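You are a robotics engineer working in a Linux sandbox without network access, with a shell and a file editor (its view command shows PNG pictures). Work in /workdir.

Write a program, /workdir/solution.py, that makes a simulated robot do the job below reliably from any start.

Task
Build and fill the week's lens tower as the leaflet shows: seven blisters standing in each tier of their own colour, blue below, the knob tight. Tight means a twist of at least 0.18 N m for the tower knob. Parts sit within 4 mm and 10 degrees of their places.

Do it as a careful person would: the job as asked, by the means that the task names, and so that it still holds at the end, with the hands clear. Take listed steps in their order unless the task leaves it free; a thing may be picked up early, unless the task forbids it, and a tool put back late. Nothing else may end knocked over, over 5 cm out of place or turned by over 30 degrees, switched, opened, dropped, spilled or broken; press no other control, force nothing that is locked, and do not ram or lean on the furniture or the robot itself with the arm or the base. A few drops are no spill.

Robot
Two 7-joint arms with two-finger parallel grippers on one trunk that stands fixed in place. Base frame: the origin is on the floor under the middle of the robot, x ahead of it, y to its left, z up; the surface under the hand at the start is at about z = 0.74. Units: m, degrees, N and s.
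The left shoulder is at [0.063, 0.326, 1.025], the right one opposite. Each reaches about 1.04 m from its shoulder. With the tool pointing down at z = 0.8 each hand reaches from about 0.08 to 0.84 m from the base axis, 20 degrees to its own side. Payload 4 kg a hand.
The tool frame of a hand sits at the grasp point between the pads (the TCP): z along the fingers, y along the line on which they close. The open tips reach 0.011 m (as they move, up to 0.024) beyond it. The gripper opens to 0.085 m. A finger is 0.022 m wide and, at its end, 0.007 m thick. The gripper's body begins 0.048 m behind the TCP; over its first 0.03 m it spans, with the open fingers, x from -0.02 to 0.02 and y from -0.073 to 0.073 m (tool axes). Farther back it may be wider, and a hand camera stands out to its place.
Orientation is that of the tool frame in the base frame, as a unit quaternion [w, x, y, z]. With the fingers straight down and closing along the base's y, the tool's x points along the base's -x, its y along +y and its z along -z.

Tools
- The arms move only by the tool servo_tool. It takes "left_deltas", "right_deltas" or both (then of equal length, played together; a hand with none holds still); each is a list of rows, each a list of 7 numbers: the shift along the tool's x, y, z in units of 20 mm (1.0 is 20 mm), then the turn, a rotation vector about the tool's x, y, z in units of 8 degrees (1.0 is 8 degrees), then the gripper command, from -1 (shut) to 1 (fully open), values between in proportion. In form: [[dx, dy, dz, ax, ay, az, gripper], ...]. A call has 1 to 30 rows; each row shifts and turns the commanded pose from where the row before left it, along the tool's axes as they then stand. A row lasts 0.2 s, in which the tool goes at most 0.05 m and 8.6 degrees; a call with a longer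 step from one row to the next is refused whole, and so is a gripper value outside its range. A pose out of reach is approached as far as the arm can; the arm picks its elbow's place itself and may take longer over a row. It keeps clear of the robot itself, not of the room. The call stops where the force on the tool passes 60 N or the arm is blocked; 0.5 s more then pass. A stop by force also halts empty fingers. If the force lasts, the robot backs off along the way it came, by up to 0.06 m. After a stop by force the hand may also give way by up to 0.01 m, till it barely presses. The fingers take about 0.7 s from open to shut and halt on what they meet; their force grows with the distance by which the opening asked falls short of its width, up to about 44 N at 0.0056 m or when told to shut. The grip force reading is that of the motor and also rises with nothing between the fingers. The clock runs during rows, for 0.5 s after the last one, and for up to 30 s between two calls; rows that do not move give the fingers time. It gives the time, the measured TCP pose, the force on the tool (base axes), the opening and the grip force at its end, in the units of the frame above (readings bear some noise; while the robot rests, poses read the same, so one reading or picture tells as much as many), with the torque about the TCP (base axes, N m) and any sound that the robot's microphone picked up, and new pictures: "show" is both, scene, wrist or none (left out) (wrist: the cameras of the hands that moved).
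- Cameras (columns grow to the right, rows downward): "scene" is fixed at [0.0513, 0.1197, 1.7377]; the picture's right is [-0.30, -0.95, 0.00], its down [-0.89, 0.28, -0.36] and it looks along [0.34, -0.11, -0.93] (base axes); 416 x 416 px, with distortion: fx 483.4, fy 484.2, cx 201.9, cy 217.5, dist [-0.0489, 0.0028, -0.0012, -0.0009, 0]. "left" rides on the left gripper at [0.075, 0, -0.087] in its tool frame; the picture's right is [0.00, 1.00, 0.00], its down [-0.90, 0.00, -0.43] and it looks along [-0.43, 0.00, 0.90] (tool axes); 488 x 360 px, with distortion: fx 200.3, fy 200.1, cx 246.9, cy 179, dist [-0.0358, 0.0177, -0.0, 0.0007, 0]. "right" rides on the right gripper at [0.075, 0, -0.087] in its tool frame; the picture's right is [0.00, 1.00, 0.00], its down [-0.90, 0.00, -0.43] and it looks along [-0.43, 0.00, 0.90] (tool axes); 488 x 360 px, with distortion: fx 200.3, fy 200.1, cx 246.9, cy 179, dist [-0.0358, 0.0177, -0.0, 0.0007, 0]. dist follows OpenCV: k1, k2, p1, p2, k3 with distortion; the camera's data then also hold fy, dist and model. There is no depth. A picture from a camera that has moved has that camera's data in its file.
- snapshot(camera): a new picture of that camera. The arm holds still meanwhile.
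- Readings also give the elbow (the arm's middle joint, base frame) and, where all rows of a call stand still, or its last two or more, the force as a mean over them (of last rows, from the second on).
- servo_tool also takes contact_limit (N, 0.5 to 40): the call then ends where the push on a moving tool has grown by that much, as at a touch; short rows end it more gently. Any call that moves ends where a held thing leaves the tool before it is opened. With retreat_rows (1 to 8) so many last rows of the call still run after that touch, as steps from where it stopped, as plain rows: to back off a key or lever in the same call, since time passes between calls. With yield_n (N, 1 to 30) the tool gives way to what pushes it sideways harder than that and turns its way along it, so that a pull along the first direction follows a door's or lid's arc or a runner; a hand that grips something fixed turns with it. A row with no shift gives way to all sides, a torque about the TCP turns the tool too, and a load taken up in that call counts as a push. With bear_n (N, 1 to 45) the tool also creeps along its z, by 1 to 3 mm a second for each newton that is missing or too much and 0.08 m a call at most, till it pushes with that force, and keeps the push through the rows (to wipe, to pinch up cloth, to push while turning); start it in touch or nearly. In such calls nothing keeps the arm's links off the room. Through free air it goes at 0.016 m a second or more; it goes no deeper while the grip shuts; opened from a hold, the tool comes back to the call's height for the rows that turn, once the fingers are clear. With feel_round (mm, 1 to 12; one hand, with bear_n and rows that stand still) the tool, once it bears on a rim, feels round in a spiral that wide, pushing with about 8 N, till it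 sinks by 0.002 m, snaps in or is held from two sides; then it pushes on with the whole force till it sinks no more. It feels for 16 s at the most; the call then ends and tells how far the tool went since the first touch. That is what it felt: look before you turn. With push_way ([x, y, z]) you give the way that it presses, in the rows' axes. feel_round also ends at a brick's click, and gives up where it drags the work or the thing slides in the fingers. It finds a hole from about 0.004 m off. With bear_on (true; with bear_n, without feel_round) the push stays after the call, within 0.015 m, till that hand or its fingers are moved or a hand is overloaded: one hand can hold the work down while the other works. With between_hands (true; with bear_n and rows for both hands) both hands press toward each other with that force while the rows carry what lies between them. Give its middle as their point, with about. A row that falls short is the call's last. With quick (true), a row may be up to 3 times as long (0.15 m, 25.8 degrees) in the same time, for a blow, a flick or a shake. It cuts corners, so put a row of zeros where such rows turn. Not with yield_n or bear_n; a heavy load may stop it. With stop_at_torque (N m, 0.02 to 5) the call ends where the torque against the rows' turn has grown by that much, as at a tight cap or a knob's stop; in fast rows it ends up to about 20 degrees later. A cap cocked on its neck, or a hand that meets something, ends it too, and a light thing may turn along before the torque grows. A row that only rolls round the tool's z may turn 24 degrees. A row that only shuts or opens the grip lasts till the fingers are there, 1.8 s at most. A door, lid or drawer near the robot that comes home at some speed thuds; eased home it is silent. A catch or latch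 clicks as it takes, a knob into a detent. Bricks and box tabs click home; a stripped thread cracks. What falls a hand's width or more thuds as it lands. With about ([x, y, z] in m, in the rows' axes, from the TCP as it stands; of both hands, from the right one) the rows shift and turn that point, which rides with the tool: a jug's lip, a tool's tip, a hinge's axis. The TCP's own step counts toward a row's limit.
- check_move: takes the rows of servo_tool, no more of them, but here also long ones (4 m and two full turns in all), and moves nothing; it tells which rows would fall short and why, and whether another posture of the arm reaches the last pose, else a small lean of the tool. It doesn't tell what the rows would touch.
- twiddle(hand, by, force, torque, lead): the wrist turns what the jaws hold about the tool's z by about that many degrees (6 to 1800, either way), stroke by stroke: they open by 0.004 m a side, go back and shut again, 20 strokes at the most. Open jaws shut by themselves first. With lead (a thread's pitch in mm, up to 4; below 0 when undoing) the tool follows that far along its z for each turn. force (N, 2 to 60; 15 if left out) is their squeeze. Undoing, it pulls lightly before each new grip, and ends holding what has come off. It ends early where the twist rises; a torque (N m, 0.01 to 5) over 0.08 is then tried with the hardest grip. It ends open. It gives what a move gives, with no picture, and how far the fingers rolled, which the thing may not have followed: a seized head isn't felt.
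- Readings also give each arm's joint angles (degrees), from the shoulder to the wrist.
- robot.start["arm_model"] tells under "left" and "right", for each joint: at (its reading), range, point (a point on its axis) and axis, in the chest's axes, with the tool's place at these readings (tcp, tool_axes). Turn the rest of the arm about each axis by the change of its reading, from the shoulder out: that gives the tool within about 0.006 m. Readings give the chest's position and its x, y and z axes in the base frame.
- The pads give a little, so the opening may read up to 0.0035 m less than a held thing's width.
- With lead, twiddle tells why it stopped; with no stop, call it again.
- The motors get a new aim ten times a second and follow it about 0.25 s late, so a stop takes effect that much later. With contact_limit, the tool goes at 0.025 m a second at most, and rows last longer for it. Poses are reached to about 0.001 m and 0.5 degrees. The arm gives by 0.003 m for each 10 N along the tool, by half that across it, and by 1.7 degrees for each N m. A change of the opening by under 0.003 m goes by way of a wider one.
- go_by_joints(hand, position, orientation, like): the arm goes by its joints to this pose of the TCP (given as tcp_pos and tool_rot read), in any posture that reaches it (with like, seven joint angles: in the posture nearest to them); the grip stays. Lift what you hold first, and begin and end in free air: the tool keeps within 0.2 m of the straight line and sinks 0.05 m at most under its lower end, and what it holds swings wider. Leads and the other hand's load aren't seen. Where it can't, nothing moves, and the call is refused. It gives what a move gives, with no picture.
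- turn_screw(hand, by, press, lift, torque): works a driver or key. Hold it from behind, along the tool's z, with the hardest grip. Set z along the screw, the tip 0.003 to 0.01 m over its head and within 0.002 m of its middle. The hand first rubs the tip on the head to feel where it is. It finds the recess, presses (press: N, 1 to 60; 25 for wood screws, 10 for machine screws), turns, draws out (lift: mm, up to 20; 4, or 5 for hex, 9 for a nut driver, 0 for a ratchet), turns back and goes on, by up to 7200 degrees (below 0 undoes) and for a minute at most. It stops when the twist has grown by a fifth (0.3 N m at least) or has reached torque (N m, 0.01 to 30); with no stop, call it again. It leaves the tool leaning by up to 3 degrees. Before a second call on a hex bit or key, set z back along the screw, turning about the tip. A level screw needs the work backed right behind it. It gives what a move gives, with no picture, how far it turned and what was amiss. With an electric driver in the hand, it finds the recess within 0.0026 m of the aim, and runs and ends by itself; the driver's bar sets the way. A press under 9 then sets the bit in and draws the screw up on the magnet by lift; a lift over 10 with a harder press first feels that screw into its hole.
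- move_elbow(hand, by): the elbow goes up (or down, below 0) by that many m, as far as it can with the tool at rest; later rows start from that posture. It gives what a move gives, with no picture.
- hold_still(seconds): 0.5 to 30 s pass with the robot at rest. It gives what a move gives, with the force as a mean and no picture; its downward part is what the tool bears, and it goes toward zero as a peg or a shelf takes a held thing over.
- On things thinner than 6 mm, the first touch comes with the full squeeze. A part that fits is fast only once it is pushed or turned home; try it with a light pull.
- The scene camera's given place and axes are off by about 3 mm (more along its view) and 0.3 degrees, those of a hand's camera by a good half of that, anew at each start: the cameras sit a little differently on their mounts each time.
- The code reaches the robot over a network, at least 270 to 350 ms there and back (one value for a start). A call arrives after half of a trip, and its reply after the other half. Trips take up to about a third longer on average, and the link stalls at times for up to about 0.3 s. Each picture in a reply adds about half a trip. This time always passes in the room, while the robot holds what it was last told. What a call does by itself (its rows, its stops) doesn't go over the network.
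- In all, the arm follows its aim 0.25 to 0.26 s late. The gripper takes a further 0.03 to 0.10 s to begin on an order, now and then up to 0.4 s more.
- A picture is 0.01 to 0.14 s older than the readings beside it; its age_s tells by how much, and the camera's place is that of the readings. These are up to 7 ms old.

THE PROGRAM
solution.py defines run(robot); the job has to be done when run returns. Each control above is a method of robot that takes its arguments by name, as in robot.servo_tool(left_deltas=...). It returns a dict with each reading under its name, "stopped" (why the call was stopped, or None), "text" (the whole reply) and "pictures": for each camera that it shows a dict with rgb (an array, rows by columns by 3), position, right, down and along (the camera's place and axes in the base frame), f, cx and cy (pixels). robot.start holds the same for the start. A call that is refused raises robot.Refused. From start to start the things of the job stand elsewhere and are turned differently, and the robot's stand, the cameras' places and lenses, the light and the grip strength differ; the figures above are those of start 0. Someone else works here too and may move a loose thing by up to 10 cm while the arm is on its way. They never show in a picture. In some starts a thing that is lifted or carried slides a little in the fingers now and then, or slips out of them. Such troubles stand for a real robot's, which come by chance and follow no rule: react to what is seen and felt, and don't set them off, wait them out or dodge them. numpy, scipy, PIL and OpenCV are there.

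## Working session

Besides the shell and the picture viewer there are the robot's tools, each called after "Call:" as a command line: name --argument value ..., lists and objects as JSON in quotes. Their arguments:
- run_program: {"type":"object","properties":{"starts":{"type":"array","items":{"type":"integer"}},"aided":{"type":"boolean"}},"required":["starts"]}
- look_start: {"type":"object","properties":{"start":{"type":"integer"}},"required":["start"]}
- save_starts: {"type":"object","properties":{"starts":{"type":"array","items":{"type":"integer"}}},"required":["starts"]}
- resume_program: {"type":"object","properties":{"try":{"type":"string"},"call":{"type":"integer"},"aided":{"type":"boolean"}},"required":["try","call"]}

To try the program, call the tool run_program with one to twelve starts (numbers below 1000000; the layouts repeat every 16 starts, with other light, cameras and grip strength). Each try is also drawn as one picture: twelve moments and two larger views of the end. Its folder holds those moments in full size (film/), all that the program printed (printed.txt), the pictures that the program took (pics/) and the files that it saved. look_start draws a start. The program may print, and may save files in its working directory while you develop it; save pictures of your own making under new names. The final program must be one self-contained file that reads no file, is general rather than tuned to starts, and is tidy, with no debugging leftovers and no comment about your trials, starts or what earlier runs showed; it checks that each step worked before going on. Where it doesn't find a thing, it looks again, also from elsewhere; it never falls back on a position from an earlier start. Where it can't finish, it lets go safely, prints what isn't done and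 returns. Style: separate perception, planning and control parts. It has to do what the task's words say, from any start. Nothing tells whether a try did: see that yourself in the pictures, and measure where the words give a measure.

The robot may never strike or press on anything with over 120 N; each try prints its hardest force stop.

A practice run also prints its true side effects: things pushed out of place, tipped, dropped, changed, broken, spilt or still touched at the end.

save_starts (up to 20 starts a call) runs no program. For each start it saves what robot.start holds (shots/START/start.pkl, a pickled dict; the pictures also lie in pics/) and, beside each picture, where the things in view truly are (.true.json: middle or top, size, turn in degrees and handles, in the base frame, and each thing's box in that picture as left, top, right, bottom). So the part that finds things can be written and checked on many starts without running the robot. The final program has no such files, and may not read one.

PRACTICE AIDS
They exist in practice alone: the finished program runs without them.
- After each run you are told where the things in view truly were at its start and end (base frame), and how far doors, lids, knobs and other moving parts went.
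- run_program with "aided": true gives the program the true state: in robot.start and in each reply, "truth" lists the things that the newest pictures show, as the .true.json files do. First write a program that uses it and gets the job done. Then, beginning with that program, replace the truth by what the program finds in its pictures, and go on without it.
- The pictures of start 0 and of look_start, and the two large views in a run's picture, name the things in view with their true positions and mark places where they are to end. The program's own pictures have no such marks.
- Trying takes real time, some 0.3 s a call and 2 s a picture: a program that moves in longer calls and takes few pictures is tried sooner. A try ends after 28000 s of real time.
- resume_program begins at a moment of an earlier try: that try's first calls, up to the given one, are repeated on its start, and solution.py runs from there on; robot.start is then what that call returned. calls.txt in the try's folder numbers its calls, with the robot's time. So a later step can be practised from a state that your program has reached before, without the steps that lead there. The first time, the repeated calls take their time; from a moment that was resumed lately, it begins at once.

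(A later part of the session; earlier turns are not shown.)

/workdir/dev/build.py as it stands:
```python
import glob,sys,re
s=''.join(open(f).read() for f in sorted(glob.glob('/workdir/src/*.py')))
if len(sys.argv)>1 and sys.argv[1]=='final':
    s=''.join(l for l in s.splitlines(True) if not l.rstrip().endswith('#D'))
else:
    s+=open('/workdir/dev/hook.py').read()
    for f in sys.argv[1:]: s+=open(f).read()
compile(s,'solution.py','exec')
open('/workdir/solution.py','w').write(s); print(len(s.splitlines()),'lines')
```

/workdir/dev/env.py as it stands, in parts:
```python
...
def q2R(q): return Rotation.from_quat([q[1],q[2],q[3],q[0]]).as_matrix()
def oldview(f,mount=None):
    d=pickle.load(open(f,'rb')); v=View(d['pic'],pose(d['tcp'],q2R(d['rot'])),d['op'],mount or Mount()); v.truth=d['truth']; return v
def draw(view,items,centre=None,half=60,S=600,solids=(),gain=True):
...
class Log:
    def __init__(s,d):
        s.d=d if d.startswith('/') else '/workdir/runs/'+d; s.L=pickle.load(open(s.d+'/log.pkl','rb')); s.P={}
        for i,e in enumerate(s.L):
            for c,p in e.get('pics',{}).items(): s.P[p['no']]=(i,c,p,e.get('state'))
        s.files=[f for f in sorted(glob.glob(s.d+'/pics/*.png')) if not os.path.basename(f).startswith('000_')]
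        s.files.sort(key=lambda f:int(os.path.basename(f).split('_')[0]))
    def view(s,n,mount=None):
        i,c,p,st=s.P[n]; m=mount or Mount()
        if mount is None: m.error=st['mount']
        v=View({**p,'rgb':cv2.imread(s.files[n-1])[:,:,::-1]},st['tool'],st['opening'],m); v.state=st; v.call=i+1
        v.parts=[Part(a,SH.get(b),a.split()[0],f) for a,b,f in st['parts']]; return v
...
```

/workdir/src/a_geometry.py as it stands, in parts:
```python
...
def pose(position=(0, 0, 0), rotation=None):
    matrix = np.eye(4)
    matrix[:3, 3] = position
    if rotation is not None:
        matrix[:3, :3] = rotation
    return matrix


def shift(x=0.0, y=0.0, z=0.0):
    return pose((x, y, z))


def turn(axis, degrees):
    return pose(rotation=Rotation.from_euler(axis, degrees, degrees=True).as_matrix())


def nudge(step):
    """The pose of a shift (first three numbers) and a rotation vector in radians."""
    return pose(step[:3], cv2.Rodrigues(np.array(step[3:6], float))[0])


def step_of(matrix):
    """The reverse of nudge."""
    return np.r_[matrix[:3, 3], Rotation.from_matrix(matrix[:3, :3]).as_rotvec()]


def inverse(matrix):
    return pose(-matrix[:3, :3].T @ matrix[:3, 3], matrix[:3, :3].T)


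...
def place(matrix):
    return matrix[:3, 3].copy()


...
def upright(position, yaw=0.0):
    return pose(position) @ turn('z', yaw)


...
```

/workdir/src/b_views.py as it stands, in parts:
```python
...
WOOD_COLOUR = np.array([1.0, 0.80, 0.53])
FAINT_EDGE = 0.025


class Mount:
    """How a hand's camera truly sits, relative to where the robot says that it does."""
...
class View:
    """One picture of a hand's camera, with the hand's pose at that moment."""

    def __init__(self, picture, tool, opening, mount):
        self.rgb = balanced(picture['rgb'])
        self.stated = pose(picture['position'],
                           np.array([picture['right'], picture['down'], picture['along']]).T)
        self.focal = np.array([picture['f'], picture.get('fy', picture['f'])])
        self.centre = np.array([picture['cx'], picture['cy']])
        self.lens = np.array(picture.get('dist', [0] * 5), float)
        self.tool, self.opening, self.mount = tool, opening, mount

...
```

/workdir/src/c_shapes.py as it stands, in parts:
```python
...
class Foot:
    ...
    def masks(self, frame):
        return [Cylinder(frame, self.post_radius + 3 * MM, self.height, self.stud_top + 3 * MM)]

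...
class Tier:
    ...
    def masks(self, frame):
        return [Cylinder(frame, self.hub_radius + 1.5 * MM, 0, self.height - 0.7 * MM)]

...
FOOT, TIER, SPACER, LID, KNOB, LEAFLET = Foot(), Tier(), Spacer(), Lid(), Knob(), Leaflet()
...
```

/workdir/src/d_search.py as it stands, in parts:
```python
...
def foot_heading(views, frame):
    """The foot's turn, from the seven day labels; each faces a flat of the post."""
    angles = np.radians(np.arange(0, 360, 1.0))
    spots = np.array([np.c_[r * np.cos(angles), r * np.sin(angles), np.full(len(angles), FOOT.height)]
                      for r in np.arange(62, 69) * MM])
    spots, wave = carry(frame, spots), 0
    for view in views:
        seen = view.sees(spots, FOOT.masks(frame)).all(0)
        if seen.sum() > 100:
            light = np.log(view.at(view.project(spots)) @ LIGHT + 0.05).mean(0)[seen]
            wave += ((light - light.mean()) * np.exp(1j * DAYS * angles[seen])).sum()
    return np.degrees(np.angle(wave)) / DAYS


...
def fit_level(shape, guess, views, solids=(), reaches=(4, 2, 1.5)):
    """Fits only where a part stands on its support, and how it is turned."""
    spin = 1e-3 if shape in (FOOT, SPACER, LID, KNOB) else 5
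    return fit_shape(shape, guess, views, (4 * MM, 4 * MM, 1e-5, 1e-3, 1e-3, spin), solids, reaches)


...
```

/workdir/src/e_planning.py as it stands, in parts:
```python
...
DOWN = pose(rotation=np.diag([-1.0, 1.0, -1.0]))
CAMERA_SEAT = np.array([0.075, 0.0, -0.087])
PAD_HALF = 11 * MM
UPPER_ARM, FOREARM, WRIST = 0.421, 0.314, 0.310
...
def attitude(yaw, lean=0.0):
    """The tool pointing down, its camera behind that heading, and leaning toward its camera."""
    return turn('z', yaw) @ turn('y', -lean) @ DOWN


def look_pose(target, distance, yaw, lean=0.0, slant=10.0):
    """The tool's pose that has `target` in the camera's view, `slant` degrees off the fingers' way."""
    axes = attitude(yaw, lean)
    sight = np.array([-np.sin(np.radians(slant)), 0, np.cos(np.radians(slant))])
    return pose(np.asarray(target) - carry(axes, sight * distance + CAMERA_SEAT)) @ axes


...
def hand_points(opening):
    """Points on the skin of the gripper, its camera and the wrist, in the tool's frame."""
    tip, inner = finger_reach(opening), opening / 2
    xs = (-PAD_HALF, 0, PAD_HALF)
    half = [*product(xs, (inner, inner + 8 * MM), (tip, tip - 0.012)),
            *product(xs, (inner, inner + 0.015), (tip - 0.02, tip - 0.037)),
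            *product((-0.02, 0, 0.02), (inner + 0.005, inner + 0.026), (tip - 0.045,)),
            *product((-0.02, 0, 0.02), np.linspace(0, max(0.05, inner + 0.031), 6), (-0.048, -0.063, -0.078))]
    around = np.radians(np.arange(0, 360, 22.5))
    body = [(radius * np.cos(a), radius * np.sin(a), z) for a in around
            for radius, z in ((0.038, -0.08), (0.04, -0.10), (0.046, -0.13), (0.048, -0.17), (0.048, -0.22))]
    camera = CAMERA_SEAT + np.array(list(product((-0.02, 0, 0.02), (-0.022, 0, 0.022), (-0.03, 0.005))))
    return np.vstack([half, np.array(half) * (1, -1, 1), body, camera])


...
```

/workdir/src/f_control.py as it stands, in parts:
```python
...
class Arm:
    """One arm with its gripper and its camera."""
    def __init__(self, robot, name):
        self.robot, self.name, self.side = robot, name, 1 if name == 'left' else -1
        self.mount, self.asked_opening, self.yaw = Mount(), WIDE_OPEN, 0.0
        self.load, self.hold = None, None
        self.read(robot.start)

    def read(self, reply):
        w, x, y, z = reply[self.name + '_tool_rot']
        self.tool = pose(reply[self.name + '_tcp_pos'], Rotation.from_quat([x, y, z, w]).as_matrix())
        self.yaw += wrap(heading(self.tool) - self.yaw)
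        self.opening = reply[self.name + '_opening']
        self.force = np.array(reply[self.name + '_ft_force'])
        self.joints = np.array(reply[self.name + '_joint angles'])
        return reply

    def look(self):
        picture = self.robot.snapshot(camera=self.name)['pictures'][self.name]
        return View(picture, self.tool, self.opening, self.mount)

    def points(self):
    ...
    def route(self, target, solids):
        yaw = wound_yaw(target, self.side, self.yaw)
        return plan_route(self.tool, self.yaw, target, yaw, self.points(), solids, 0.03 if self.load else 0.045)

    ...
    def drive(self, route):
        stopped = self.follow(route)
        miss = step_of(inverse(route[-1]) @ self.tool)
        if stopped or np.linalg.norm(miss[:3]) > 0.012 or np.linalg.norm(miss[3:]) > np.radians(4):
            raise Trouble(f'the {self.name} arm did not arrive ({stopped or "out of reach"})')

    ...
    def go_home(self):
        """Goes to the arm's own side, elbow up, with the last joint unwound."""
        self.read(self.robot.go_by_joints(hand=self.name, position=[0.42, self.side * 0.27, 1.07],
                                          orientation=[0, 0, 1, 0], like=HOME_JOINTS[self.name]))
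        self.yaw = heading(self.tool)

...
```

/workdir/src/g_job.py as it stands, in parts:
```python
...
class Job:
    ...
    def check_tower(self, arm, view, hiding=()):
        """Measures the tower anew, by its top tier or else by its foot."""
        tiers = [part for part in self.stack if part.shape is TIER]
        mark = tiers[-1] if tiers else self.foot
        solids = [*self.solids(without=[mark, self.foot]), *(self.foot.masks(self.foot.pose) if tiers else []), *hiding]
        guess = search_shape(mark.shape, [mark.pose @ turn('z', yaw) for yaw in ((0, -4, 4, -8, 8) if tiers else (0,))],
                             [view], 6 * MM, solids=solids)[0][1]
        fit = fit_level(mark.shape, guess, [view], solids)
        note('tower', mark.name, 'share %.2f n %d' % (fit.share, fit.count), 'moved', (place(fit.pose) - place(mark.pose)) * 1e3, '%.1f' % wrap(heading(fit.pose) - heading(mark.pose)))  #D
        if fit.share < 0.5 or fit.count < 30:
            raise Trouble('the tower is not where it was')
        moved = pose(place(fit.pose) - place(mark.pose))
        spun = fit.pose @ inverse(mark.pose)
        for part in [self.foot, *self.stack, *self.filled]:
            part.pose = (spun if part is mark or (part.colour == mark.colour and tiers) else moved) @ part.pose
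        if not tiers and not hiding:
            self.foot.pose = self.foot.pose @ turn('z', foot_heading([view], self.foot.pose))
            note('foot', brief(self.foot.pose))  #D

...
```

```bash
cd /workdir; cat > tmp/m9.py <<'E'
exec(open('/workdir/dev/env.py').read())
M = pose((0.075, 0, -0.087), np.array([[0,1,0],[-np.cos(np.radians(25.5)),0,-np.sin(np.radians(25.5))],[-np.sin(np.radians(25.5)),0,np.cos(np.radians(25.5))]]).T)
L=Log(sys.argv[1]); h='left'; C=None; Kp=None;Cp=None
for i,e in enumerate(L.L):
    r=e.get('reply',{})
    if h+'_joint angles' in r: J=np.array(r[h+'_joint angles'])
    if e['name']=='go_by_joints' and e['args']['hand']==h: C=pose(e['args']['position'],q2R(e['args']['orientation']))
    if e['name']=='servo_tool':
        for d in e['args'][h+'_deltas']: C=C@nudge(np.r_[np.array(d[:3])*0.02,np.radians(np.array(d[3:6])*8)])
    if h in e.get('pics',{}):
        p=e['pics'][h]; K=pose(p['position'],np.array([p['right'],p['down'],p['along']]).T)@inverse(M)
        if Kp is not None and np.linalg.norm(place(C)-place(Cp))>1e-5: print('dC',(place(C)-place(Cp))*1e3,'dK',(place(K)-place(Kp))*1e3,'e',(place(K)-place(C))*1e3,'K',place(K)*1e3)
        Kp,Cp=K,C
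E
python tmp/m9.py 008_start0
```

```text
dC [-0.25 -0.43 -0.07] dK [ 0.7  -1.31 -0.92] e [-1.28  0.24 -0.01] K [447.33  99.36 970.53]
dC [-0.25 -0.43 -0.07] dK [-0.21 -1.2  -0.1 ] e [-1.24 -0.53 -0.04] K [447.13  98.16 970.43]
dC [-0.25 -0.43 -0.07] dK [-0.29 -0.71 -0.  ] e [-1.28 -0.81  0.03] K [446.83  97.45 970.43]
dC [0.25 0.43 0.07] dK [0.01 0.   0.  ] e [-1.52 -1.24 -0.04] K [446.84  97.45 970.43]
dC [0.25 0.43 0.07] dK [1.1  0.48 1.08] e [-0.67 -1.19  0.98] K [447.95  97.93 971.52]
dC [-0.43  0.25  0.  ] dK [-0.78  0.51 -0.98] e [-1.02 -0.93 -0.  ] K [447.16  98.43 970.54]
dC [-0.43  0.25  0.  ] dK [-0.01  0.   -0.1 ] e [-0.59 -1.18 -0.11] K [447.16  98.43 970.43]
dC [ 0.43 -0.25 -0.  ] dK [0. 0. 0.] e [-1.02 -0.93 -0.1 ] K [447.16  98.43 970.44]
dC [ 0.43 -0.25 -0.  ] dK [ 0.86 -0.56  0.01] e [-0.6  -1.24 -0.09] K [448.01  97.87 970.45]
dC [ 0.38  0.7  -5.95] dK [-0.29  1.47 -5.62] e [-1.27 -0.47  0.24] K [447.72  99.35 964.83]
dC [ 0.38  0.7  -5.95] dK [ 0.41  0.5  -6.2 ] e [-1.24 -0.67 -0.01] K [448.14  99.84 958.63]
dC [-0.38 -0.7   5.95] dK [-0.46 -1.12  5.41] e [-1.32 -1.09 -0.54] K [447.67  98.72 964.05]
dC [-0.38 -0.7   5.95] dK [ 0.7  -1.19  7.69] e [-0.24 -1.58  1.2 ] K [448.37  97.54 971.73]
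dC [ 0.38  0.7  -5.95] dK [ 0.25  1.23 -6.8 ] e [-0.38 -1.05  0.34] K [448.62  98.77 964.93]
dC [ 0.38  0.7  -5.95] dK [ 0.51  0.89 -6.1 ] e [-0.25 -0.86  0.19] K [449.13  99.66 958.84]
dC [-1.92 -3.49 29.73] dK [-1.79 -2.61 30.3 ] e [-0.13  0.03  0.75] K [447.34  97.05 989.13]
dC [  1.92   3.49 -29.73] dK [  0.62   4.02 -30.06] e [-1.43  0.55  0.32] K [447.95 101.07 958.96]
dC [-1.92 -3.49 29.73] dK [-2.7 -5.4 30.9] e [-2.2  -1.46  1.57] K [445.26  95.56 989.95]
dC [  1.92   3.49 -29.73] dK [  2.17   4.88 -30.72] e [-1.86  0.04  0.49] K [447.52 100.55 959.13]
dC [-1.92 -3.49 29.73] dK [-0.97 -4.61 29.21] e [-0.9  -1.08  0.06] K [446.56  95.94 988.44]
dC [  1.92   3.49 -29.73] dK [  1.62   4.1  -28.49] e [-1.2  -0.47  1.31] K [448.18 100.04 959.95]
dC [-1.92 -3.49 29.73] dK [-1.64 -3.49 30.  ] e [-0.92 -0.46  1.57] K [446.54  96.56 989.95]
dC [  1.92   3.49 -29.73] dK [  2.11   4.3  -30.8 ] e [-0.73  0.34  0.5 ] K [448.65 100.86 959.15]
```

```bash
cd /workdir; cat > tmp/m10.py <<'E'
exec(open('/workdir/dev/env.py').read())
L=Log(sys.argv[1]); h='left'
def V(n):
    i,c,p,st=L.P[n]; return View({**p,'rgb':cv2.imread(L.files[n-1])[:,:,::-1]},pose(),0.085,Mount())
v0=V(1); print(v0.eye)
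foot=shift(0.4701,0.0486,0.748); tier=upright((0.493,0.256,0.748),26.9)
prev=None
for n in range(1,len(L.P)+1):
    v=V(n); M = pose((0.075, 0, -0.087), np.array([[0,1,0],[-np.cos(np.radians(25.5)),0,-np.sin(np.radians(25.5))],[-np.sin(np.radians(25.5)),0,np.cos(np.radians(25.5))]]).T)
    v.tool=v.stated@inverse(M)
    f=fit_level(FOOT,foot,[v]); foot=f.pose
    print(n,'eye',v.eye*1e3,'foot',place(f.pose)[:2]*1e3,'%.2f %d'%(f.share,f.count))
E
python tmp/m10.py 008_start0 | head -30
```

```text
[0.4  0.03 1.05]
1 eye [ 403.8   26.2 1047.5] foot [468.19  47.58] 1.00 97
2 eye [ 403.8   26.2 1047.7] foot [468.14  47.6 ] 1.00 97
3 eye [ 403.8   26.2 1047.7] foot [468.19  47.63] 0.99 97
4 eye [ 403.8   26.2 1047.7] foot [468.18  47.62] 0.99 97
5 eye [ 403.8   26.2 1047.7] foot [468.22  47.63] 1.00 97
6 eye [ 403.8   26.2 1047.7] foot [468.17  47.61] 1.00 97
7 eye [ 403.8   26.2 1047.7] foot [468.16  47.59] 1.00 97
8 eye [ 403.8   26.2 1047.7] foot [468.18  47.58] 1.00 97
9 eye [ 403.8   26.2 1047.7] foot [468.13  47.62] 1.00 97
10 eye [ 404.5   24.9 1046.8] foot [468.27  47.5 ] 0.98 97
11 eye [ 404.3   23.7 1046.7] foot [468.4   47.31] 0.98 97
12 eye [ 404.    23.  1046.7] foot [468.33  47.54] 0.98 97
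13 eye [ 404.    23.  1046.7] foot [468.36  47.49] 0.98 97
14 eye [ 405.1   23.5 1047.8] foot [468.19  47.31] 0.98 97
15 eye [ 404.3   24.  1046.8] foot [468.43  47.61] 0.99 97
16 eye [ 404.3   24.  1046.7] foot [468.44  47.61] 0.99 97
17 eye [ 404.3   24.  1046.7] foot [468.4   47.64] 0.98 97
18 eye [ 405.2   23.4 1046.7] foot [468.31  47.44] 0.99 97
19 eye [ 404.9   24.9 1041.1] foot [468.32  47.55] 1.00 98
20 eye [ 405.3   25.4 1034.9] foot [468.16  47.78] 1.00 97
21 eye [ 404.8   24.3 1040.3] foot [468.11  47.57] 1.00 97
22 eye [ 405.5   23.1 1048. ] foot [468.34  47.46] 0.99 97
23 eye [ 405.8   24.3 1041.2] foot [468.1   47.66] 1.00 97
24 eye [ 406.3   25.2 1035.1] foot [468.32  47.67] 1.00 97
25 eye [ 404.5   22.6 1065.4] foot [468.37  47.53] 1.00 97
26 eye [ 404.5   22.6 1065.3] foot [468.34  47.54] 0.99 97
27 eye [ 404.5   22.6 1065.3] foot [468.36  47.51] 0.98 97
28 eye [ 405.1   26.6 1035.2] foot [468.33  47.69] 1.00 97
29 eye [ 405.1   26.6 1035.3] foot [468.34  47.69] 1.00 97
```

```bash
cd /workdir; cat > dev/e5.py <<'E'
def _run(robot):
    arm = Arm(robot, 'left'); arm.go_home()
    arm.drive(arm.route(shift(0.45, 0.1, 0.97) @ attitude(60, 8), []))
    arm.look()
    def go(d, n=1, **o):
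        d = arm.tool[:3, :3].T @ np.array(d)
        rows = [[*(np.array(d) / n / 20), 0, 0, 0, 1.0]] * n
        arm.read(robot.servo_tool(left_deltas=[[float(x) for x in r] for r in rows], **o)); arm.look()
    for i in range(14): go((0.3, 0, 0))
    for i in range(10): go((-0.3, 0, 0))
    for i in range(8): go((0, 0, -1.5))
    for i in range(8): go((0, 0, -3), 2, contact_limit=2.5)
    for i in range(6): go((0, 0, 3), 2)
E
python dev/build.py dev/e5.py
```

```text
1454 lines
```

Call:
run_program --starts '[0]'

```text
start 0: the program ran to its end; ended at 92 s after 95 calls; force stops 0; side effects: none; picture: runs/009_start0/film.png
truly, at the start (base frame, m): tower foot middle [0.471, 0.05, 0.829], turned -90.0 degrees; blue tier middle [0.494, 0.257, 0.765], turned -38.0 degrees; spacer ring middle [0.247, 0.346, 0.761], turned 165.0 degrees; blue lens blister middle [0.376, 0.165, 0.775], turned 0.0 degrees; blue lens blister middle [0.376, 0.217, 0.775], turned 0.0 degrees; blue lens blister middle [0.376, 0.269, 0.775], turned 0.0 degrees; blue lens blister middle [0.376, 0.321, 0.775], turned 0.0 degrees; blue lens blister middle [0.296, 0.191, 0.775], turned 0.0 degrees; blue lens blister middle [0.296, 0.243, 0.775], turned 0.0 degrees; blue lens blister middle [0.296, 0.295, 0.775], turned 0.0 degrees; purple tier middle [0.496, -0.118, 0.765], turned -90.0 degrees; spacer ring middle [0.314, -0.308, 0.753], turned -132.0 degrees; purple lens blister middle [0.376, -0.065, 0.775], turned -180.0 degrees; purple lens blister middle [0.376, -0.117, 0.775], turned -180.0 degrees; purple lens blister middle [0.376, -0.169, 0.775], turned -180.0 degrees; purple lens blister middle [0.376, -0.221, 0.775], turned -180.0 degrees
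truly, at the end (base frame, m): tower foot middle [0.471, 0.05, 0.829], turned -90.0 degrees; blue tier middle [0.494, 0.257, 0.765], turned -38.0 degrees; spacer ring middle [0.247, 0.346, 0.761], turned 165.0 degrees; blue lens blister middle [0.376, 0.165, 0.775], turned 0.0 degrees; blue lens blister middle [0.376, 0.217, 0.775], turned 0.0 degrees; blue lens blister middle [0.376, 0.269, 0.775], turned 0.0 degrees; blue lens blister middle [0.376, 0.321, 0.775], turned 0.0 degrees; blue lens blister middle [0.296, 0.191, 0.775], turned 0.0 degrees; blue lens blister middle [0.296, 0.243, 0.775], turned 0.0 degrees; blue lens blister middle [0.296, 0.295, 0.775], turned 0.0 degrees; purple tier middle [0.496, -0.118, 0.765], turned -90.0 degrees; spacer ring middle [0.314, -0.308, 0.753], turned -132.0 degrees; purple lens blister middle [0.376, -0.065, 0.775], turned -180.0 degrees; purple lens blister middle [0.376, -0.117, 0.775], turned -180.0 degrees; purple lens blister middle [0.376, -0.169, 0.775], turned -180.0 degrees; purple lens blister middle [0.376, -0.221, 0.775], turned -180.0 degrees
```

```bash
cd /workdir; python tmp/m9.py 009_start0
```

```text
dC [ 0.3  0.  -0. ] dK [ 0.57 -1.12  0.17] e [-2.11 -0.3   1.33] K [448.13  99.66 971.75]
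dC [ 0.3  0.  -0. ] dK [ 1.24  0.54 -0.95] e [-1.17  0.23  0.38] K [449.37 100.2  970.8 ]
dC [ 0.3  0.  -0. ] dK [ 1.09 -0.46  0.05] e [-0.38 -0.23  0.43] K [450.46  99.74 970.85]
dC [ 0.3  0.  -0. ] dK [ 0.79 -0.19  0.9 ] e [ 0.11 -0.42  1.34] K [451.26  99.55 971.76]
dC [ 0.3  0.  -0. ] dK [-0.26 -0.87  0.04] e [-0.45 -1.29  1.38] K [450.99  98.67 971.8 ]
dC [ 0.3  0.  -0. ] dK [ 0.85 -0.32 -0.14] e [ 0.1  -1.61  1.24] K [451.85  98.35 971.66]
dC [ 0.3  0.  -0. ] dK [-0.09  0.    0.1 ] e [-0.29 -1.61  1.34] K [451.75  98.36 971.76]
dC [ 0.3  0.  -0. ] dK [0. 0. 0.] e [-0.59 -1.61  1.34] K [451.75  98.36 971.76]
dC [ 0.3  0.  -0. ] dK [ 0.5  -0.59 -0.89] e [-0.39 -2.21  0.45] K [452.25  97.76 970.87]
dC [ 0.3  0.  -0. ] dK [ 0.03 -0.01  0.1 ] e [-0.66 -2.22  0.55] K [452.28  97.75 970.97]
dC [ 0.3  0.  -0. ] dK [-0.1  0.   0.1] e [-1.06 -2.22  0.65] K [452.18  97.75 971.07]
dC [ 0.3  0.  -0. ] dK [ 0.1  0.  -0.1] e [-1.26 -2.22  0.55] K [452.28  97.75 970.97]
dC [ 0.3  0.  -0. ] dK [ 1.48  0.78 -0.  ] e [-0.07 -1.44  0.55] K [453.77  98.54 970.97]
dC [ 0.3  0.  -0. ] dK [-0.08 -0.    0.1 ] e [-0.45 -1.44  0.65] K [453.69  98.54 971.07]
dC [-0.3 -0.   0. ] dK [-1.17 -0.92 -0.01] e [-1.32 -2.36  0.64] K [452.52  97.61 971.06]
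dC [-0.3 -0.   0. ] dK [0.08 0.01 0.  ] e [-0.94 -2.35  0.64] K [452.6   97.62 971.06]
dC [-0.3 -0.   0. ] dK [0. 0. 0.] e [-0.64 -2.35  0.64] K [452.6   97.62 971.06]
dC [-0.3 -0.   0. ] dK [0. 0. 0.] e [-0.34 -2.35  0.64] K [452.6   97.62 971.06]
dC [-0.3 -0.   0. ] dK [-1.03  0.62 -0.9 ] e [-1.08 -1.73 -0.26] K [451.56  98.24 970.15]
dC [-0.3 -0.   0. ] dK [-0.01  0.01 -0.1 ] e [-0.79 -1.72 -0.36] K [451.56  98.25 970.05]
dC [-0.3 -0.   0. ] dK [0. 0. 0.] e [-0.49 -1.71 -0.37] K [451.56  98.25 970.05]
dC [-0.3 -0.   0. ] dK [ 0.   -0.11  0.  ] e [-0.19 -1.82 -0.37] K [451.56  98.14 970.05]
dC [-0.3 -0.   0. ] dK [-0.96  0.19  0.32] e [-0.84 -1.63 -0.05] K [450.6   98.34 970.37]
dC [-0.3 -0.   0. ] dK [-0.01  0.01  0.  ] e [-0.55 -1.62 -0.05] K [450.59  98.35 970.37]
dC [-0.  -0.  -1.5] dK [ 0.98 -0.49 -1.39] e [ 0.43 -2.11  0.06] K [451.57  97.85 968.98]
dC [-0.  -0.  -1.5] dK [-1.11  0.43 -1.09] e [-0.68 -1.68  0.47] K [450.46  98.28 967.89]
dC [-0.  -0.  -1.5] dK [ 0.6  -0.1  -2.21] e [-0.08 -1.78 -0.24] K [451.06  98.18 965.68]
dC [-0.  -0.  -1.5] dK [-0.27  0.07 -1.21] e [-0.35 -1.7   0.05] K [450.79  98.25 964.47]
dC [-0.  -0.  -1.5] dK [ 0.19  0.01 -0.79] e [-0.15 -1.69  0.76] K [450.98  98.27 963.68]
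dC [-0.  -0.  -1.5] dK [-0.82  0.   -2.4 ] e [-0.97 -1.69 -0.14] K [450.16  98.27 961.28]
dC [-0.  -0.  -1.5] dK [ 0.33  0.89 -1.1 ] e [-0.64 -0.79  0.26] K [450.49  99.16 960.18]
dC [-0.  -0.  -1.5] dK [ 0.29 -0.1  -1.5 ] e [-0.35 -0.89  0.26] K [450.78  99.06 958.68]
dC [-0. -0. -3.] dK [ 0.16  0.9  -2.82] e [-0.18  0.01  0.45] K [450.94  99.96 955.87]
dC [-0.   -0.01 -3.  ] dK [-0.28 -0.89 -3.  ] e [-0.46 -0.87  0.45] K [450.66  99.07 952.87]
dC [-0. -0. -3.] dK [ 0.23 -0.31 -3.28] e [-0.23 -1.19  0.17] K [450.89  98.75 949.59]
dC [-0. -0. -3.] dK [ 0.05  0.1  -3.53] e [-0.17 -1.09 -0.37] K [450.94  98.85 946.05]
dC [-0. -0. -3.] dK [-0.64  0.   -1.48] e [-0.82 -1.08  1.15] K [450.29  98.85 944.57]
dC [-0. -0. -3.] dK [-0.03  0.11 -3.6 ] e [-0.84 -0.97  0.55] K [450.27  98.96 940.97]
dC [-0.   -0.01 -3.  ] dK [ 0.6   0.92 -3.18] e [-0.23 -0.05  0.37] K [450.87  99.87 937.79]
dC [-0. -0. -3.] dK [-0.22 -0.43 -2.43] e [-0.45 -0.47  0.93] K [450.66  99.45 935.35]
dC [0. 0. 3.] dK [-0.48 -0.49  2.63] e [-0.93 -0.96  0.56] K [450.17  98.96 937.98]
dC [0. 0. 3.] dK [0.03 0.27 2.59] e [-0.91 -0.7   0.15] K [450.2   99.23 940.57]
dC [0. 0. 3.] dK [ 0.18 -0.79  3.79] e [-0.74 -1.49  0.94] K [450.38  98.44 944.36]
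dC [0. 0. 3.] dK [1.12 0.3  2.7 ] e [ 0.38 -1.19  0.64] K [451.49  98.74 947.06]
dC [0. 0. 3.] dK [-0.39  0.61  2.61] e [-0.02 -0.58  0.25] K [451.1   99.35 949.67]
dC [0. 0. 3.] dK [-0.68 -0.83  3.6 ] e [-0.71 -1.41  0.85] K [450.42  98.53 953.27]
```

```bash
cd /workdir; python - <<'E'
import re
def sub(f,a,b,n=1):
    s=open(f).read(); assert s.count(a)>=1,(f,a); open(f,'w').write(s.replace(a,b) if n==0 else s.replace(a,b,n))
sub('src/g_job.py','self.foot.masks(','FOOT.masks(')
sub('src/b_views.py','FAINT_EDGE = 0.025\n','FAINT_EDGE = 0.025\nCAMERA_SEAT = shift(0.075, 0, -0.087) @ turn(\'y\', -25.5) @ turn(\'z\', 90)\n')
sub('src/b_views.py','def __init__(self, picture, tool, opening, mount):','def __init__(self, picture, opening, mount):')
sub('src/b_views.py','self.tool, self.opening, self.mount = tool, opening, mount','self.tool, self.opening, self.mount = self.stated @ inverse(CAMERA_SEAT), opening, mount')
sub('src/e_planning.py','CAMERA_SEAT = np.array([0.075, 0.0, -0.087])\n','')
sub('src/e_planning.py','sight * distance + CAMERA_SEAT','sight * distance + place(CAMERA_SEAT)')
sub('src/e_planning.py','camera = CAMERA_SEAT +','camera = place(CAMERA_SEAT) +')
sub('src/f_control.py',"""        picture = self.robot.snapshot(camera=self.name)['pictures'][self.name]
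        return View(picture, self.tool, self.opening, self.mount)
""","""        \"\"\"Takes a picture. The camera's place tells the hand's better than the readings do.\"\"\"
        view = View(self.robot.snapshot(camera=self.name)['pictures'][self.name], self.opening, self.mount)
        self.offset += (place(view.tool) - place(self.tool)) / 2
        self.tool = view.tool
        return view
""")
sub('src/f_control.py',"pose(reply[self.name + '_tcp_pos'], Rot","pose(reply[self.name + '_tcp_pos'] + self.offset, Rot")
sub('src/f_control.py',"self.load, self.hold = None, None\n","self.load, self.hold, self.offset = None, None, np.zeros(3)\n")
sub('dev/env.py',"View(d['pic'],pose(d['tcp'],q2R(d['rot'])),d['op']","View(d['pic'],d['op']")
sub('dev/env.py',"st['tool'],st['opening']","st['opening']")
E
cat > tmp/t.py <<'E'
exec(open('/workdir/dev/env.py').read())
print(CAMERA_SEAT)
L=Log('007_start0')
for n in (1,5,15,16,17):
    v=L.view(n); print(step_of(inverse(v.tool)@v.state['tool'])*[1e3,1e3,1e3,57,57,57])
E
python tmp/t.py; python dev/build.py
```

```text
[[ 0.   -0.9  -0.43  0.07]
 [ 1.    0.    0.    0.  ]
 [ 0.   -0.43  0.9  -0.09]
 [ 0.    0.    0.    1.  ]]
[-0.66  0.59  0.72 -0.03 -0.02  0.1 ]
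[-0.24  0.66 -0.64 -0.01 -0.05 -0.09]
[ 1.14  0.93  0.26 -0.1  -0.16 -0.02]
[ 0.67  0.93  0.12 -0.03  0.06  0.05]
[ 1.9  -0.32 -0.02  0.11  0.19 -0.06]
1444 lines
```

Call:
run_program --starts '[0,2,7]'

```text
start 0: the program ran to its end; ended at 424 s after 270 calls; force stops 0; side effects: week blue6 is still touched; picture: runs/010_start0/film.png
truly, at the start (base frame, m): tower foot middle [0.471, 0.05, 0.829], turned -90.0 degrees; blue tier middle [0.494, 0.257, 0.765], turned -38.0 degrees; spacer ring middle [0.247, 0.346, 0.761], turned 165.0 degrees; blue lens blister middle [0.376, 0.165, 0.775], turned 0.0 degrees; blue lens blister middle [0.376, 0.217, 0.775], turned 0.0 degrees; blue lens blister middle [0.376, 0.269, 0.775], turned 0.0 degrees; blue lens blister middle [0.376, 0.321, 0.775], turned 0.0 degrees; blue lens blister middle [0.296, 0.191, 0.775], turned 0.0 degrees; blue lens blister middle [0.296, 0.243, 0.775], turned 0.0 degrees; blue lens blister middle [0.296, 0.295, 0.775], turned 0.0 degrees; purple tier middle [0.496, -0.118, 0.765], turned -90.0 degrees; spacer ring middle [0.314, -0.308, 0.753], turned -132.0 degrees; purple lens blister middle [0.376, -0.065, 0.775], turned -180.0 degrees; purple lens blister middle [0.376, -0.117, 0.775], turned -180.0 degrees; purple lens blister middle [0.376, -0.169, 0.775], turned -180.0 degrees; purple lens blister middle [0.376, -0.221, 0.775], turned -180.0 degrees
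truly, at the end (base frame, m): tower foot middle [0.471, 0.05, 0.829], turned -90.0 degrees; blue tier middle [0.471, 0.05, 0.781], turned -88.0 degrees; spacer ring middle [0.247, 0.346, 0.761], turned 165.0 degrees; blue lens blister middle [0.508, 0.033, 0.791], turned -24.0 degrees; blue lens blister middle [0.507, 0.068, 0.791], turned 27.0 degrees; blue lens blister middle [0.479, 0.089, 0.791], turned 79.0 degrees; blue lens blister middle [0.446, 0.08, 0.791], turned 129.0 degrees; blue lens blister middle [0.432, 0.049, 0.791], turned -178.0 degrees; blue lens blister middle [0.447, 0.019, 0.791], turned -127.0 degrees; blue lens blister middle [0.482, 0.009, 0.807], turned -75.0 degrees; purple tier middle [0.496, -0.118, 0.765], turned -90.0 degrees; spacer ring middle [0.314, -0.308, 0.753], turned -132.0 degrees; purple lens blister middle [0.376, -0.065, 0.775], turned -180.0 degrees; purple lens blister middle [0.376, -0.117, 0.775], turned -180.0 degrees; purple lens blister middle [0.376, -0.169, 0.775], turned -180.0 degrees; purple lens blister middle [0.376, -0.221, 0.775], turned -180.0 degrees
Not done: the blister does not go into its slot

start 2: the program ran to its end; ended at 346 s after 212 calls; force stops 0; side effects: none; picture: runs/010_start2/film.png
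truly, at the start (base frame, m): tower foot middle [0.531, 0.0, 0.829], turned -90.0 degrees; blue tier middle [0.567, 0.184, 0.765], turned 94.0 degrees; spacer ring middle [0.59, 0.28, 0.761], turned -90.0 degrees; blue lens blister middle [0.435, 0.115, 0.775], turned 0.0 degrees; blue lens blister middle [0.435, 0.167, 0.775], turned 0.0 degrees; blue lens blister middle [0.435, 0.219, 0.775], turned 0.0 degrees; blue lens blister middle [0.435, 0.271, 0.775], turned 0.0 degrees; blue lens blister middle [0.355, 0.141, 0.775], turned 0.0 degrees; blue lens blister middle [0.355, 0.193, 0.775], turned 0.0 degrees; blue lens blister middle [0.355, 0.245, 0.775], turned 0.0 degrees; purple tier middle [0.596, -0.36, 0.762], turned -107.0 degrees; spacer ring middle [0.399, -0.333, 0.757], turned 56.0 degrees; purple lens blister middle [0.436, -0.115, 0.775], turned -180.0 degrees; purple lens blister middle [0.436, -0.167, 0.775], turned -180.0 degrees; purple lens blister middle [0.436, -0.219, 0.775], turned -180.0 degrees; purple lens blister middle [0.436, -0.271, 0.775], turned -180.0 degrees
truly, at the end (base frame, m): tower foot middle [0.53, 0.0, 0.829], turned -90.0 degrees; blue tier middle [0.53, 0.0, 0.781], turned 64.0 degrees; spacer ring middle [0.59, 0.28, 0.761], turned -90.0 degrees; blue lens blister middle [0.566, -0.018, 0.791], turned -26.0 degrees; blue lens blister middle [0.566, 0.017, 0.791], turned 26.0 degrees; blue lens blister middle [0.539, 0.039, 0.791], turned 76.0 degrees; blue lens blister middle [0.505, 0.031, 0.791], turned 128.0 degrees; blue lens blister middle [0.49, 0.0, 0.791], turned 180.0 degrees; blue lens blister middle [0.505, -0.031, 0.791], turned -129.0 degrees; blue lens blister middle [0.355, 0.245, 0.775],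 turned 0.0 degrees; purple tier middle [0.596, -0.36, 0.762], turned -107.0 degrees; spacer ring middle [0.399, -0.333, 0.757], turned 56.0 degrees; purple lens blister middle [0.436, -0.115, 0.775], turned -180.0 degrees; purple lens blister middle [0.436, -0.167, 0.775], turned -180.0 degrees; purple lens blister middle [0.436, -0.219, 0.775], turned -180.0 degrees; purple lens blister middle [0.436, -0.271, 0.775], turned -180.0 degrees
Not done: blister not there

start 7: the program ran to its end; ended at 547 s after 335 calls; force stops 0; side effects: none; picture: runs/010_start7/film.png
truly, at the start (base frame, m): tower foot middle [0.471, 0.05, 0.829], turned -90.0 degrees; blue tier middle [0.511, 0.227, 0.765], turned -70.0 degrees; spacer ring middle [0.484, 0.343, 0.761], turned 141.0 degrees; blue lens blister middle [0.376, 0.165, 0.775], turned 0.0 degrees; blue lens blister middle [0.376, 0.217, 0.775], turned 0.0 degrees; blue lens blister middle [0.376, 0.269, 0.775], turned 0.0 degrees; blue lens blister middle [0.376, 0.321, 0.775], turned 0.0 degrees; blue lens blister middle [0.296, 0.191, 0.775], turned 0.0 degrees; blue lens blister middle [0.296, 0.243, 0.775], turned 0.0 degrees; blue lens blister middle [0.296, 0.295, 0.775], turned 0.0 degrees; purple tier middle [0.496, -0.118, 0.765], turned -90.0 degrees; spacer ring middle [0.268, -0.282, 0.757], turned -19.0 degrees; purple lens blister middle [0.376, -0.065, 0.775], turned 180.0 degrees; purple lens blister middle [0.376, -0.117, 0.775], turned 180.0 degrees; purple lens blister middle [0.376, -0.169, 0.775], turned 180.0 degrees; purple lens blister middle [0.376, -0.221, 0.775], turned 180.0 degrees
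truly, at the end (base frame, m): tower foot middle [0.471, 0.05, 0.829], turned -90.0 degrees; blue tier middle [0.471, 0.05, 0.781], turned -90.0 degrees; spacer ring middle [0.47, 0.05, 0.811], turned -168.0 degrees; blue lens blister middle [0.506, 0.067, 0.791], turned 26.0 degrees; blue lens blister middle [0.479, 0.089, 0.791], turned 77.0 degrees; blue lens blister middle [0.445, 0.081, 0.791], turned 129.0 degrees; blue lens blister middle [0.431, 0.05, 0.791], turned -179.0 degrees; blue lens blister middle [0.446, 0.019, 0.791], turned -128.0 degrees; blue lens blister middle [0.479, 0.011, 0.791], turned -77.0 degrees; blue lens blister middle [0.506, 0.033, 0.791], turned -26.0 degrees; purple tier middle [0.471, 0.05, 0.841], turned -90.0 degrees; spacer ring middle [0.268, -0.282, 0.757], turned -19.0 degrees; purple lens blister middle [0.507, 0.068, 0.851], turned 25.0 degrees; purple lens blister middle [0.48, 0.089, 0.851], turned 77.0 degrees; purple lens blister middle [0.445, 0.082, 0.851], turned 129.0 degrees; purple lens blister middle [0.376, -0.221, 0.775], turned 180.0 degrees
Not done: blister lost
```

```bash
cd /workdir; awk '/grip blue tier/{p=1} p' runs/010_start7/notes.txt | cut -c1-175
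```

```text
[53 98 p14] grip blue tier (510.0 235.3 794.9 y-90.0 t146.0) costs [0.  0.  0.1] clear 36.1 [ -7.1  39.8   4.3 102.9 -46.2  55.1 -46. ]
[54 98 p15] recognise Tier 2 score 0.84 share 0.97 (509.8 227.6 748.0 y45.6 t0.0)
[54 98 p15] pregrasp blue tier (array([0.9, 1. ]), '(509.8 227.6 748.0 y45.6 t0.0)')
[58 106 p15] closed 33.1 [-0.4 -1.5  4. ] [-0.4  0.4 -0.6]
[60 107 p16] hold blue tier op 33.1 share 0.91 n 207 [-0.1 -0.4  0.2] [ 0.1  0.  -0.2] in tool [-0.5  0.2  0.1]
[63 112 p17] hold blue tier op 33.1 share 0.90 n 206 [-0.3 -0.6  0.1] [ 0.2 -0.1 -0.2] in tool [-0.5  0.2  0.3]
[63 112 p17] tower foot share 0.98 n 62 moved [-0.   0.5 -0. ] -0.0
[63 112 p17] post clearance 6.2 [ 13.   29.5  -0.2  90.2 -36.4  68.3 -67.9]
[66 126 p17] lower blue tier None gap [-0.2 -1.9  0.3] F [-0.5  1.   3.6] op 33.1
[69 130 p18] tower blue tier share 0.98 n 209 moved [-0.2 -0.8 -0. ] -0.1
[72 136 p19] rack blue blister share 1.00 [0.5 1.  0. ] (374.7 165.8 752.0 y1.3 t0.0)
[75 141 p19] closed 2.5 [-0.8  0.1  0.4] [-0.1 -0.2  0.7]
[77 143 p20] held blister op 2.5 share 0.72 [ 0.9 -0.  -0. ]
[80 148 p21] held blister op 2.5 share 0.47 [ 0.9 -0.2 -0. ]
[80 148 p21] tower blue tier share 0.99 n 175 moved [ 0.2 -0.4 -0. ] -0.1
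[82 151 p22] held blister op 2.5 share 0.28 [-0.   0.7  0. ]
[82 151 p22] tower blue tier share 0.89 n 109 moved [ 0.  0. -0.] 0.1
[87 157 p22] engage 0 False from [-3.1 -0.3] at [ 0.4  0.2 11.7] F [2.  0.7 0.3]
[88 159 p22] seated False [ 0.5 -0.6 -0. ] F [ 1.1  0.1 -0.2]
[94 166 p24] rack blue blister share 1.00 [0.3 0.4 0. ] (375.1 217.6 752.0 y0.6 t0.0)
[98 172 p24] closed 2.1 [-0.7 -0.6 -0.1] [ 0.2  0.2 -0.5]
[100 174 p25] held blister op 2.1 share 0.88 [ 1.4 -0.2  0. ]
[103 181 p26] held blister op 2.1 share 0.78 [ 0.9 -0.   0. ]
[103 181 p26] tower blue tier share 0.97 n 156 moved [-0.4  0.2 -0. ] -0.2
[105 183 p27] held blister op 2.1 share 0.72 [ 2.6 -0.4  0. ]
[105 183 p27] tower blue tier share 0.81 n 95 moved [ 0.1 -0.1 -0. ] -0.1
[108 187 p27] engage 1 False from [-2.3  0.2] at [ 1.  -0.  12.1] F [0.6 2.1 0.2]
[109 189 p27] seated False [1.1 0.1 0.8] F [0.7 3.  0.3]
[115 196 p29] rack blue blister share 0.98 [0.7 0.4 0. ] (375.2 269.6 752.0 y-0.4 t0.0)
[118 201 p29] closed 2.4 [0.9 0.6 0.3] [-0.2 -0.1 -0.3]
[120 203 p30] held blister op 2.4 share 0.75 [-1.8  0.1 -0. ]
[123 211 p31] held blister op 2.4 share 0.44 [ 0.4 -0.1  0. ]
[123 211 p31] tower blue tier share 0.94 n 139 moved [ 0.   0.2 -0. ] 0.3
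[125 213 p32] held blister op 2.4 share 0.12 [ 0.3  1.7 -0. ]
[125 213 p32] tower blue tier share 0.86 n 92 moved [ 0.4 -0.1 -0. ] -0.1
[130 220 p32] engage 2 False from [-3.  -0.4] at [-0.5 -0.4 12.9] F [ 1.5 -2.   0.9]
[131 222 p32] seated False [-0.5  0.4  1.2] F [ 2.5 -2.6  0.3]
[137 230 p34] rack blue blister share 0.96 [ 0.7  0.4 -0. ] (375.0 321.8 752.0 y0.5 t0.0)
[140 235 p34] closed 2.4 [-0.6  0.3  0.2] [0.2 0.  0.9]
[142 237 p35] held blister op 2.4 share 0.75 [-1.7  0.2  0. ]
[146 247 p36] held blister op 2.4 share 0.56 [ 2.3 -0.3 -0. ]
[146 247 p36] tower blue tier share 0.98 n 136 moved [-0.5  0.8 -0. ] 0.3
[148 249 p37] held blister op 2.4 share 0.38 [ 2.9 -0.2 -0. ]
[148 249 p37] tower blue tier share 0.83 n 94 moved [-0.1  0.  -0. ] 0.0
[153 256 p37] engage 3 True from [-2.4  0.6] at [-1.2 -0.3 11.9] F [ 0.7 -0.2  0.9]
[154 258 p37] seated False [-1.1  0.1  1.9] F [4.3 0.1 1.1]
[160 268 p39] rack blue blister share 1.00 [-0.3  1.1  0. ] (294.6 191.7 752.0 y0.9 t0.0)
[164 274 p39] closed 2.3 [0.8 0.5 0. ] [ 0.  -0.3 -0.4]
[166 276 p40] held blister op 2.3 share 0.88 [ 1.   0.2 -0. ]
[169 284 p41] held blister op 2.3 share 0.62 [ 2.  -0.4 -0. ]
[169 284 p41] tower blue tier share 0.99 n 140 moved [-0.2 -0.2 -0. ] -0.0
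[171 286 p42] held blister op 2.3 share 0.09 [ 0.  -0.5 -0. ]
[171 286 p42] tower blue tier share 0.87 n 97 moved [-0.3 -0.2 -0. ] 0.1
[173 290 p42] engage 4 False from [-2.7  0.1] at [ 0.2 -0.6 11.9] F [-0.6 -0.6 -0.8]
[174 291 p42] seated False [0.1 0.3 0.9] F [-1.1 -2.   0.1]
[180 301 p44] rack blue blister share 1.00 [-0.2  1.1 -0. ] (294.8 243.7 752.0 y0.4 t0.0)
[184 307 p44] closed 2.4 [-0.1  0.1 -0.9] [-0.1 -0.5  0.6]
[186 309 p45] held blister op 2.4 share 0.75 [-1.3  0.1  0. ]
[189 316 p46] held blister op 2.4 share 0.44 [ 0.1 -0.  -0. ]
[189 316 p46] tower blue tier share 0.98 n 122 moved [ 0.9  0.3 -0. ] -0.9
[191 318 p47] held blister op 2.4 share 0.34 [ 0.  -0.3 -0. ]
[191 318 p47] tower blue tier share 0.92 n 95 moved [-0.2  0.3 -0. ] 0.3
[193 321 p47] engage 5 False from [-2.2 -0.1] at [ 0.1  1.  12.7] F [ 0.1 -0.4  0.5]
[194 323 p47] seated False [-0.9 -0.3  0.5] F [ 0.1 -0.1 -0.1]
[200 331 p49] rack blue blister share 1.00 [0.4 0.2 0. ] (295.2 295.6 752.0 y0.7 t0.0)
[203 336 p49] closed 2.3 [-0.2  0.6  0. ] [-0.7  0.2 -0.8]
[205 338 p50] held blister op 2.3 share 0.91 [ 0.6 -0.1 -0. ]
[208 346 p51] held blister op 2.3 share 0.06 [ 0.3  0.3 -0. ]
[208 346 p51] tower blue tier share 0.86 n 110 moved [ 0.3 -0.6  0. ] 0.0
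[210 348 p52] held blister op 2.3 share 0.38 [ 0.  -0.5 -0. ]
[210 348 p52] tower blue tier share 0.71 n 85 moved [ 0.1 -0.4 -0. ] -0.7
[212 351 p52] engage 6 False from [-2.1  0.1] at [ 0.1  0.2 11.8] F [-0.1  0.3 -0.5]
[213 353 p52] seated False [0.4 0.2 0.9] F [0.4 0.3 1. ]
[219 360 p54] recognise Spacer 1 score 0.75 share 0.90 (482.7 343.8 748.0 y-0.0 t0.0)
[221 364 p54] grip spacer (487.7 340.9 787.0 y150.0 t154.0) costs [0. 0. 0.] clear 58.2 [-14.5  53.3 -38.5  81.8  35.2  83.6  -2. ]
[222 364 p55] recognise Spacer 2 score 0.75 share 0.93 (482.7 343.7 748.0 y-0.0 t0.0)
[222 364 p55] pregrasp spacer (array([1. , 0.9]), '(482.7 343.7 748.0 y-0.0 t0.0)')
[225 370 p55] closed 30.5 [-0.2  0.2 -0.8] [-0.6 -0.4 -0.6]
[227 371 p56] hold spacer op 30.5 share 0.79 n 67 [-0.5  0.8  0.3] [1.4 1.1 0. ] in tool [-0.9 -0.4  0.1]
[230 377 p57] hold spacer op 30.5 share 0.68 n 66 [0.4 0.1 0.8] [1.1 0.9 0. ] in tool [-0.1 -0.3 -0.9]
[230 377 p57] tower blue tier share 0.88 n 107 moved [-0.5  0.7  0. ] 0.7
[230 377 p57] post clearance -1.7 [  7.7  47.6 -35.1  61.3   3.9  92.  -56.7]
[233 389 p57] lower spacer stopped in row 10 (left hand): the force on the tool changed by as much as was asked; the commanded pose now lies on the row's line, as far along as
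[236 392 p58] tower blue tier share 0.75 n 130 moved [-0.   0.2 -0. ] -0.2
[241 403 p59] recognise Tier 1 score 0.76 share 1.00 (496.0 -117.5 748.0 y25.8 t0.0)
[243 406 p59] grip purple tier (496.0 -115.3 794.3 y-90.0 t170.0) costs [0. 0. 0.] clear 42.8 [29.4 39.8 -3.2 89.3 12.4 57.3 50.6]
[244 406 p60] recognise Tier 2 score 0.78 share 0.89 (496.0 -117.2 748.0 y25.8 t0.0)
[244 406 p60] pregrasp purple tier (array([0.8, 1. ]), '(496.0 -117.2 748.0 y25.8 t0.0)')
[250 416 p60] closed 32.7 [ 0.2 -0.3 -0.1] [ 0.6  0.1 -0.3]
[252 418 p61] hold purple tier op 32.7 share 0.95 n 186 [-1.2 -0.3 -1.4] [ 0.3  0.3 -0.1] in tool [-0.6 -1.   1.6]
[255 422 p62] hold purple tier op 32.7 share 0.97 n 186 [-1.2 -0.3 -1.4] [ 0.4  0.3 -0.1] in tool [-0.5 -1.   1.5]
[255 422 p62] tower blue tier share 0.83 n 60 moved [0.8 0.1 0. ] -0.0
[255 422 p62] post clearance 5.7 [44.9 43.5 -5.  55.5 10.4 88.7 40.5]
[258 432 p62] lower purple tier None gap [ 1.  -1.4 -1.2] F [-1.9 -1.6  0.3] op 32.7
[261 435 p63] tower purple tier share 0.78 n 205 moved [ 1.1  0.1 -0. ] -0.7
[264 441 p64] rack purple blister share 0.93 [-1.   0.9 -0. ] (374.5 -63.8 752.0 y177.5 t0.0)
[271 450 p64] closed 2.2 [ 0.  -2.3  1.1] [-0.8  0.5 -0.4]
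[273 452 p65] held blister op 2.2 share 0.75 [-2.3  0.   0. ]
[276 460 p66] held blister op 2.2 share 0.53 [-0.1 -0.2  0. ]
[276 460 p66] tower purple tier share 0.83 n 126 moved [ 1.1 -0.7 -0. ] -0.0
[278 462 p67] held blister op 2.2 share 0.38 [ 0.  -0.2  0. ]
[278 462 p67] tower purple tier share 0.67 n 82 moved [ 0.2 -0.7 -0. ] 0.6
[280 466 p67] engage 0 True from [ 0.2 -0.1] at [-1.1 -0.1 14. ] F [0.5 0.3 0. ]
[281 467 p67] seated True [-1.3  0.2 13.6] F [-1.9 -0.9  0.7]
[287 477 p69] rack purple blister share 1.00 [-1.9  0.3 -0. ] (374.4 -116.6 752.0 y-179.3 t0.0)
[290 482 p69] closed 2.5 [ 0.2 -0.3 -0.1] [-0.2  0.3  1.4]
[292 484 p70] held blister op 2.5 share 0.53 [ 0.8 -0.7 -0. ]
[295 490 p71] held blister op 2.5 share 0.53 [ 0.9  0.2 -0. ]
[295 490 p71] tower purple tier share 0.89 n 132 moved [-1.7  1.1 -0. ] -0.4
[297 492 p72] held blister op 2.5 share 0.66 [ 2.8  0.1 -0. ]
[297 492 p72] tower purple tier share 0.64 n 78 moved [ 0.7 -0.  -0. ] 0.6
[302 499 p72] engage 1 False from [ 0.5 -0.6] at [ 0.4  0.2 11.4] F [ 0.  -0.5  1. ]
[303 501 p72] seated False [0.3 0.5 0.5] F [-0.6  0.1  0.1]
[309 509 p74] rack purple blister share 0.93 [-2.4  0.4  0. ] (374.4 -168.2 752.0 y179.2 t0.0)
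[313 515 p74] closed 2.5 [ 0.1 -0.5  0.3] [0.3 0.1 0.1]
[315 517 p75] held blister op 2.5 share 0.74 [-2.2 -0.  -0. ]
[318 523 p76] held blister op 2.5 share 0.66 [-1.3  0.1 -0. ]
[318 523 p76] tower purple tier share 0.83 n 109 moved [-1.2 -0.  -0. ] -0.5
[320 525 p77] held blister op 2.5 share 0.28 [-0.2  1.4 -0. ]
[320 525 p77] tower purple tier share 0.85 n 72 moved [ 0.3  0.  -0. ] 0.1
[323 530 p77] engage 2 False from [ 0.1 -0.3] at [-0.9 -0.6 11.3] F [ 1.3 -1.  -0.2]
[324 531 p77] seated False [-0.6  0.4  1.1] F [ 1.3 -2.1  0.4]
[330 539 p79] rack purple blister share 0.93 [-2.8 -0.3  0. ] (374.1 -220.5 752.0 y179.8 t0.0)
[334 545 p79] closed 2.5 [-0.1  0.7  0.7] [-0.6  0.4  0.3]
[335 547 p79] servo_tool stopped stopped in row 6 (right hand): the held thing left the tool; the commanded pose is now the measured one
[335 547 p79] end cpu 38
```

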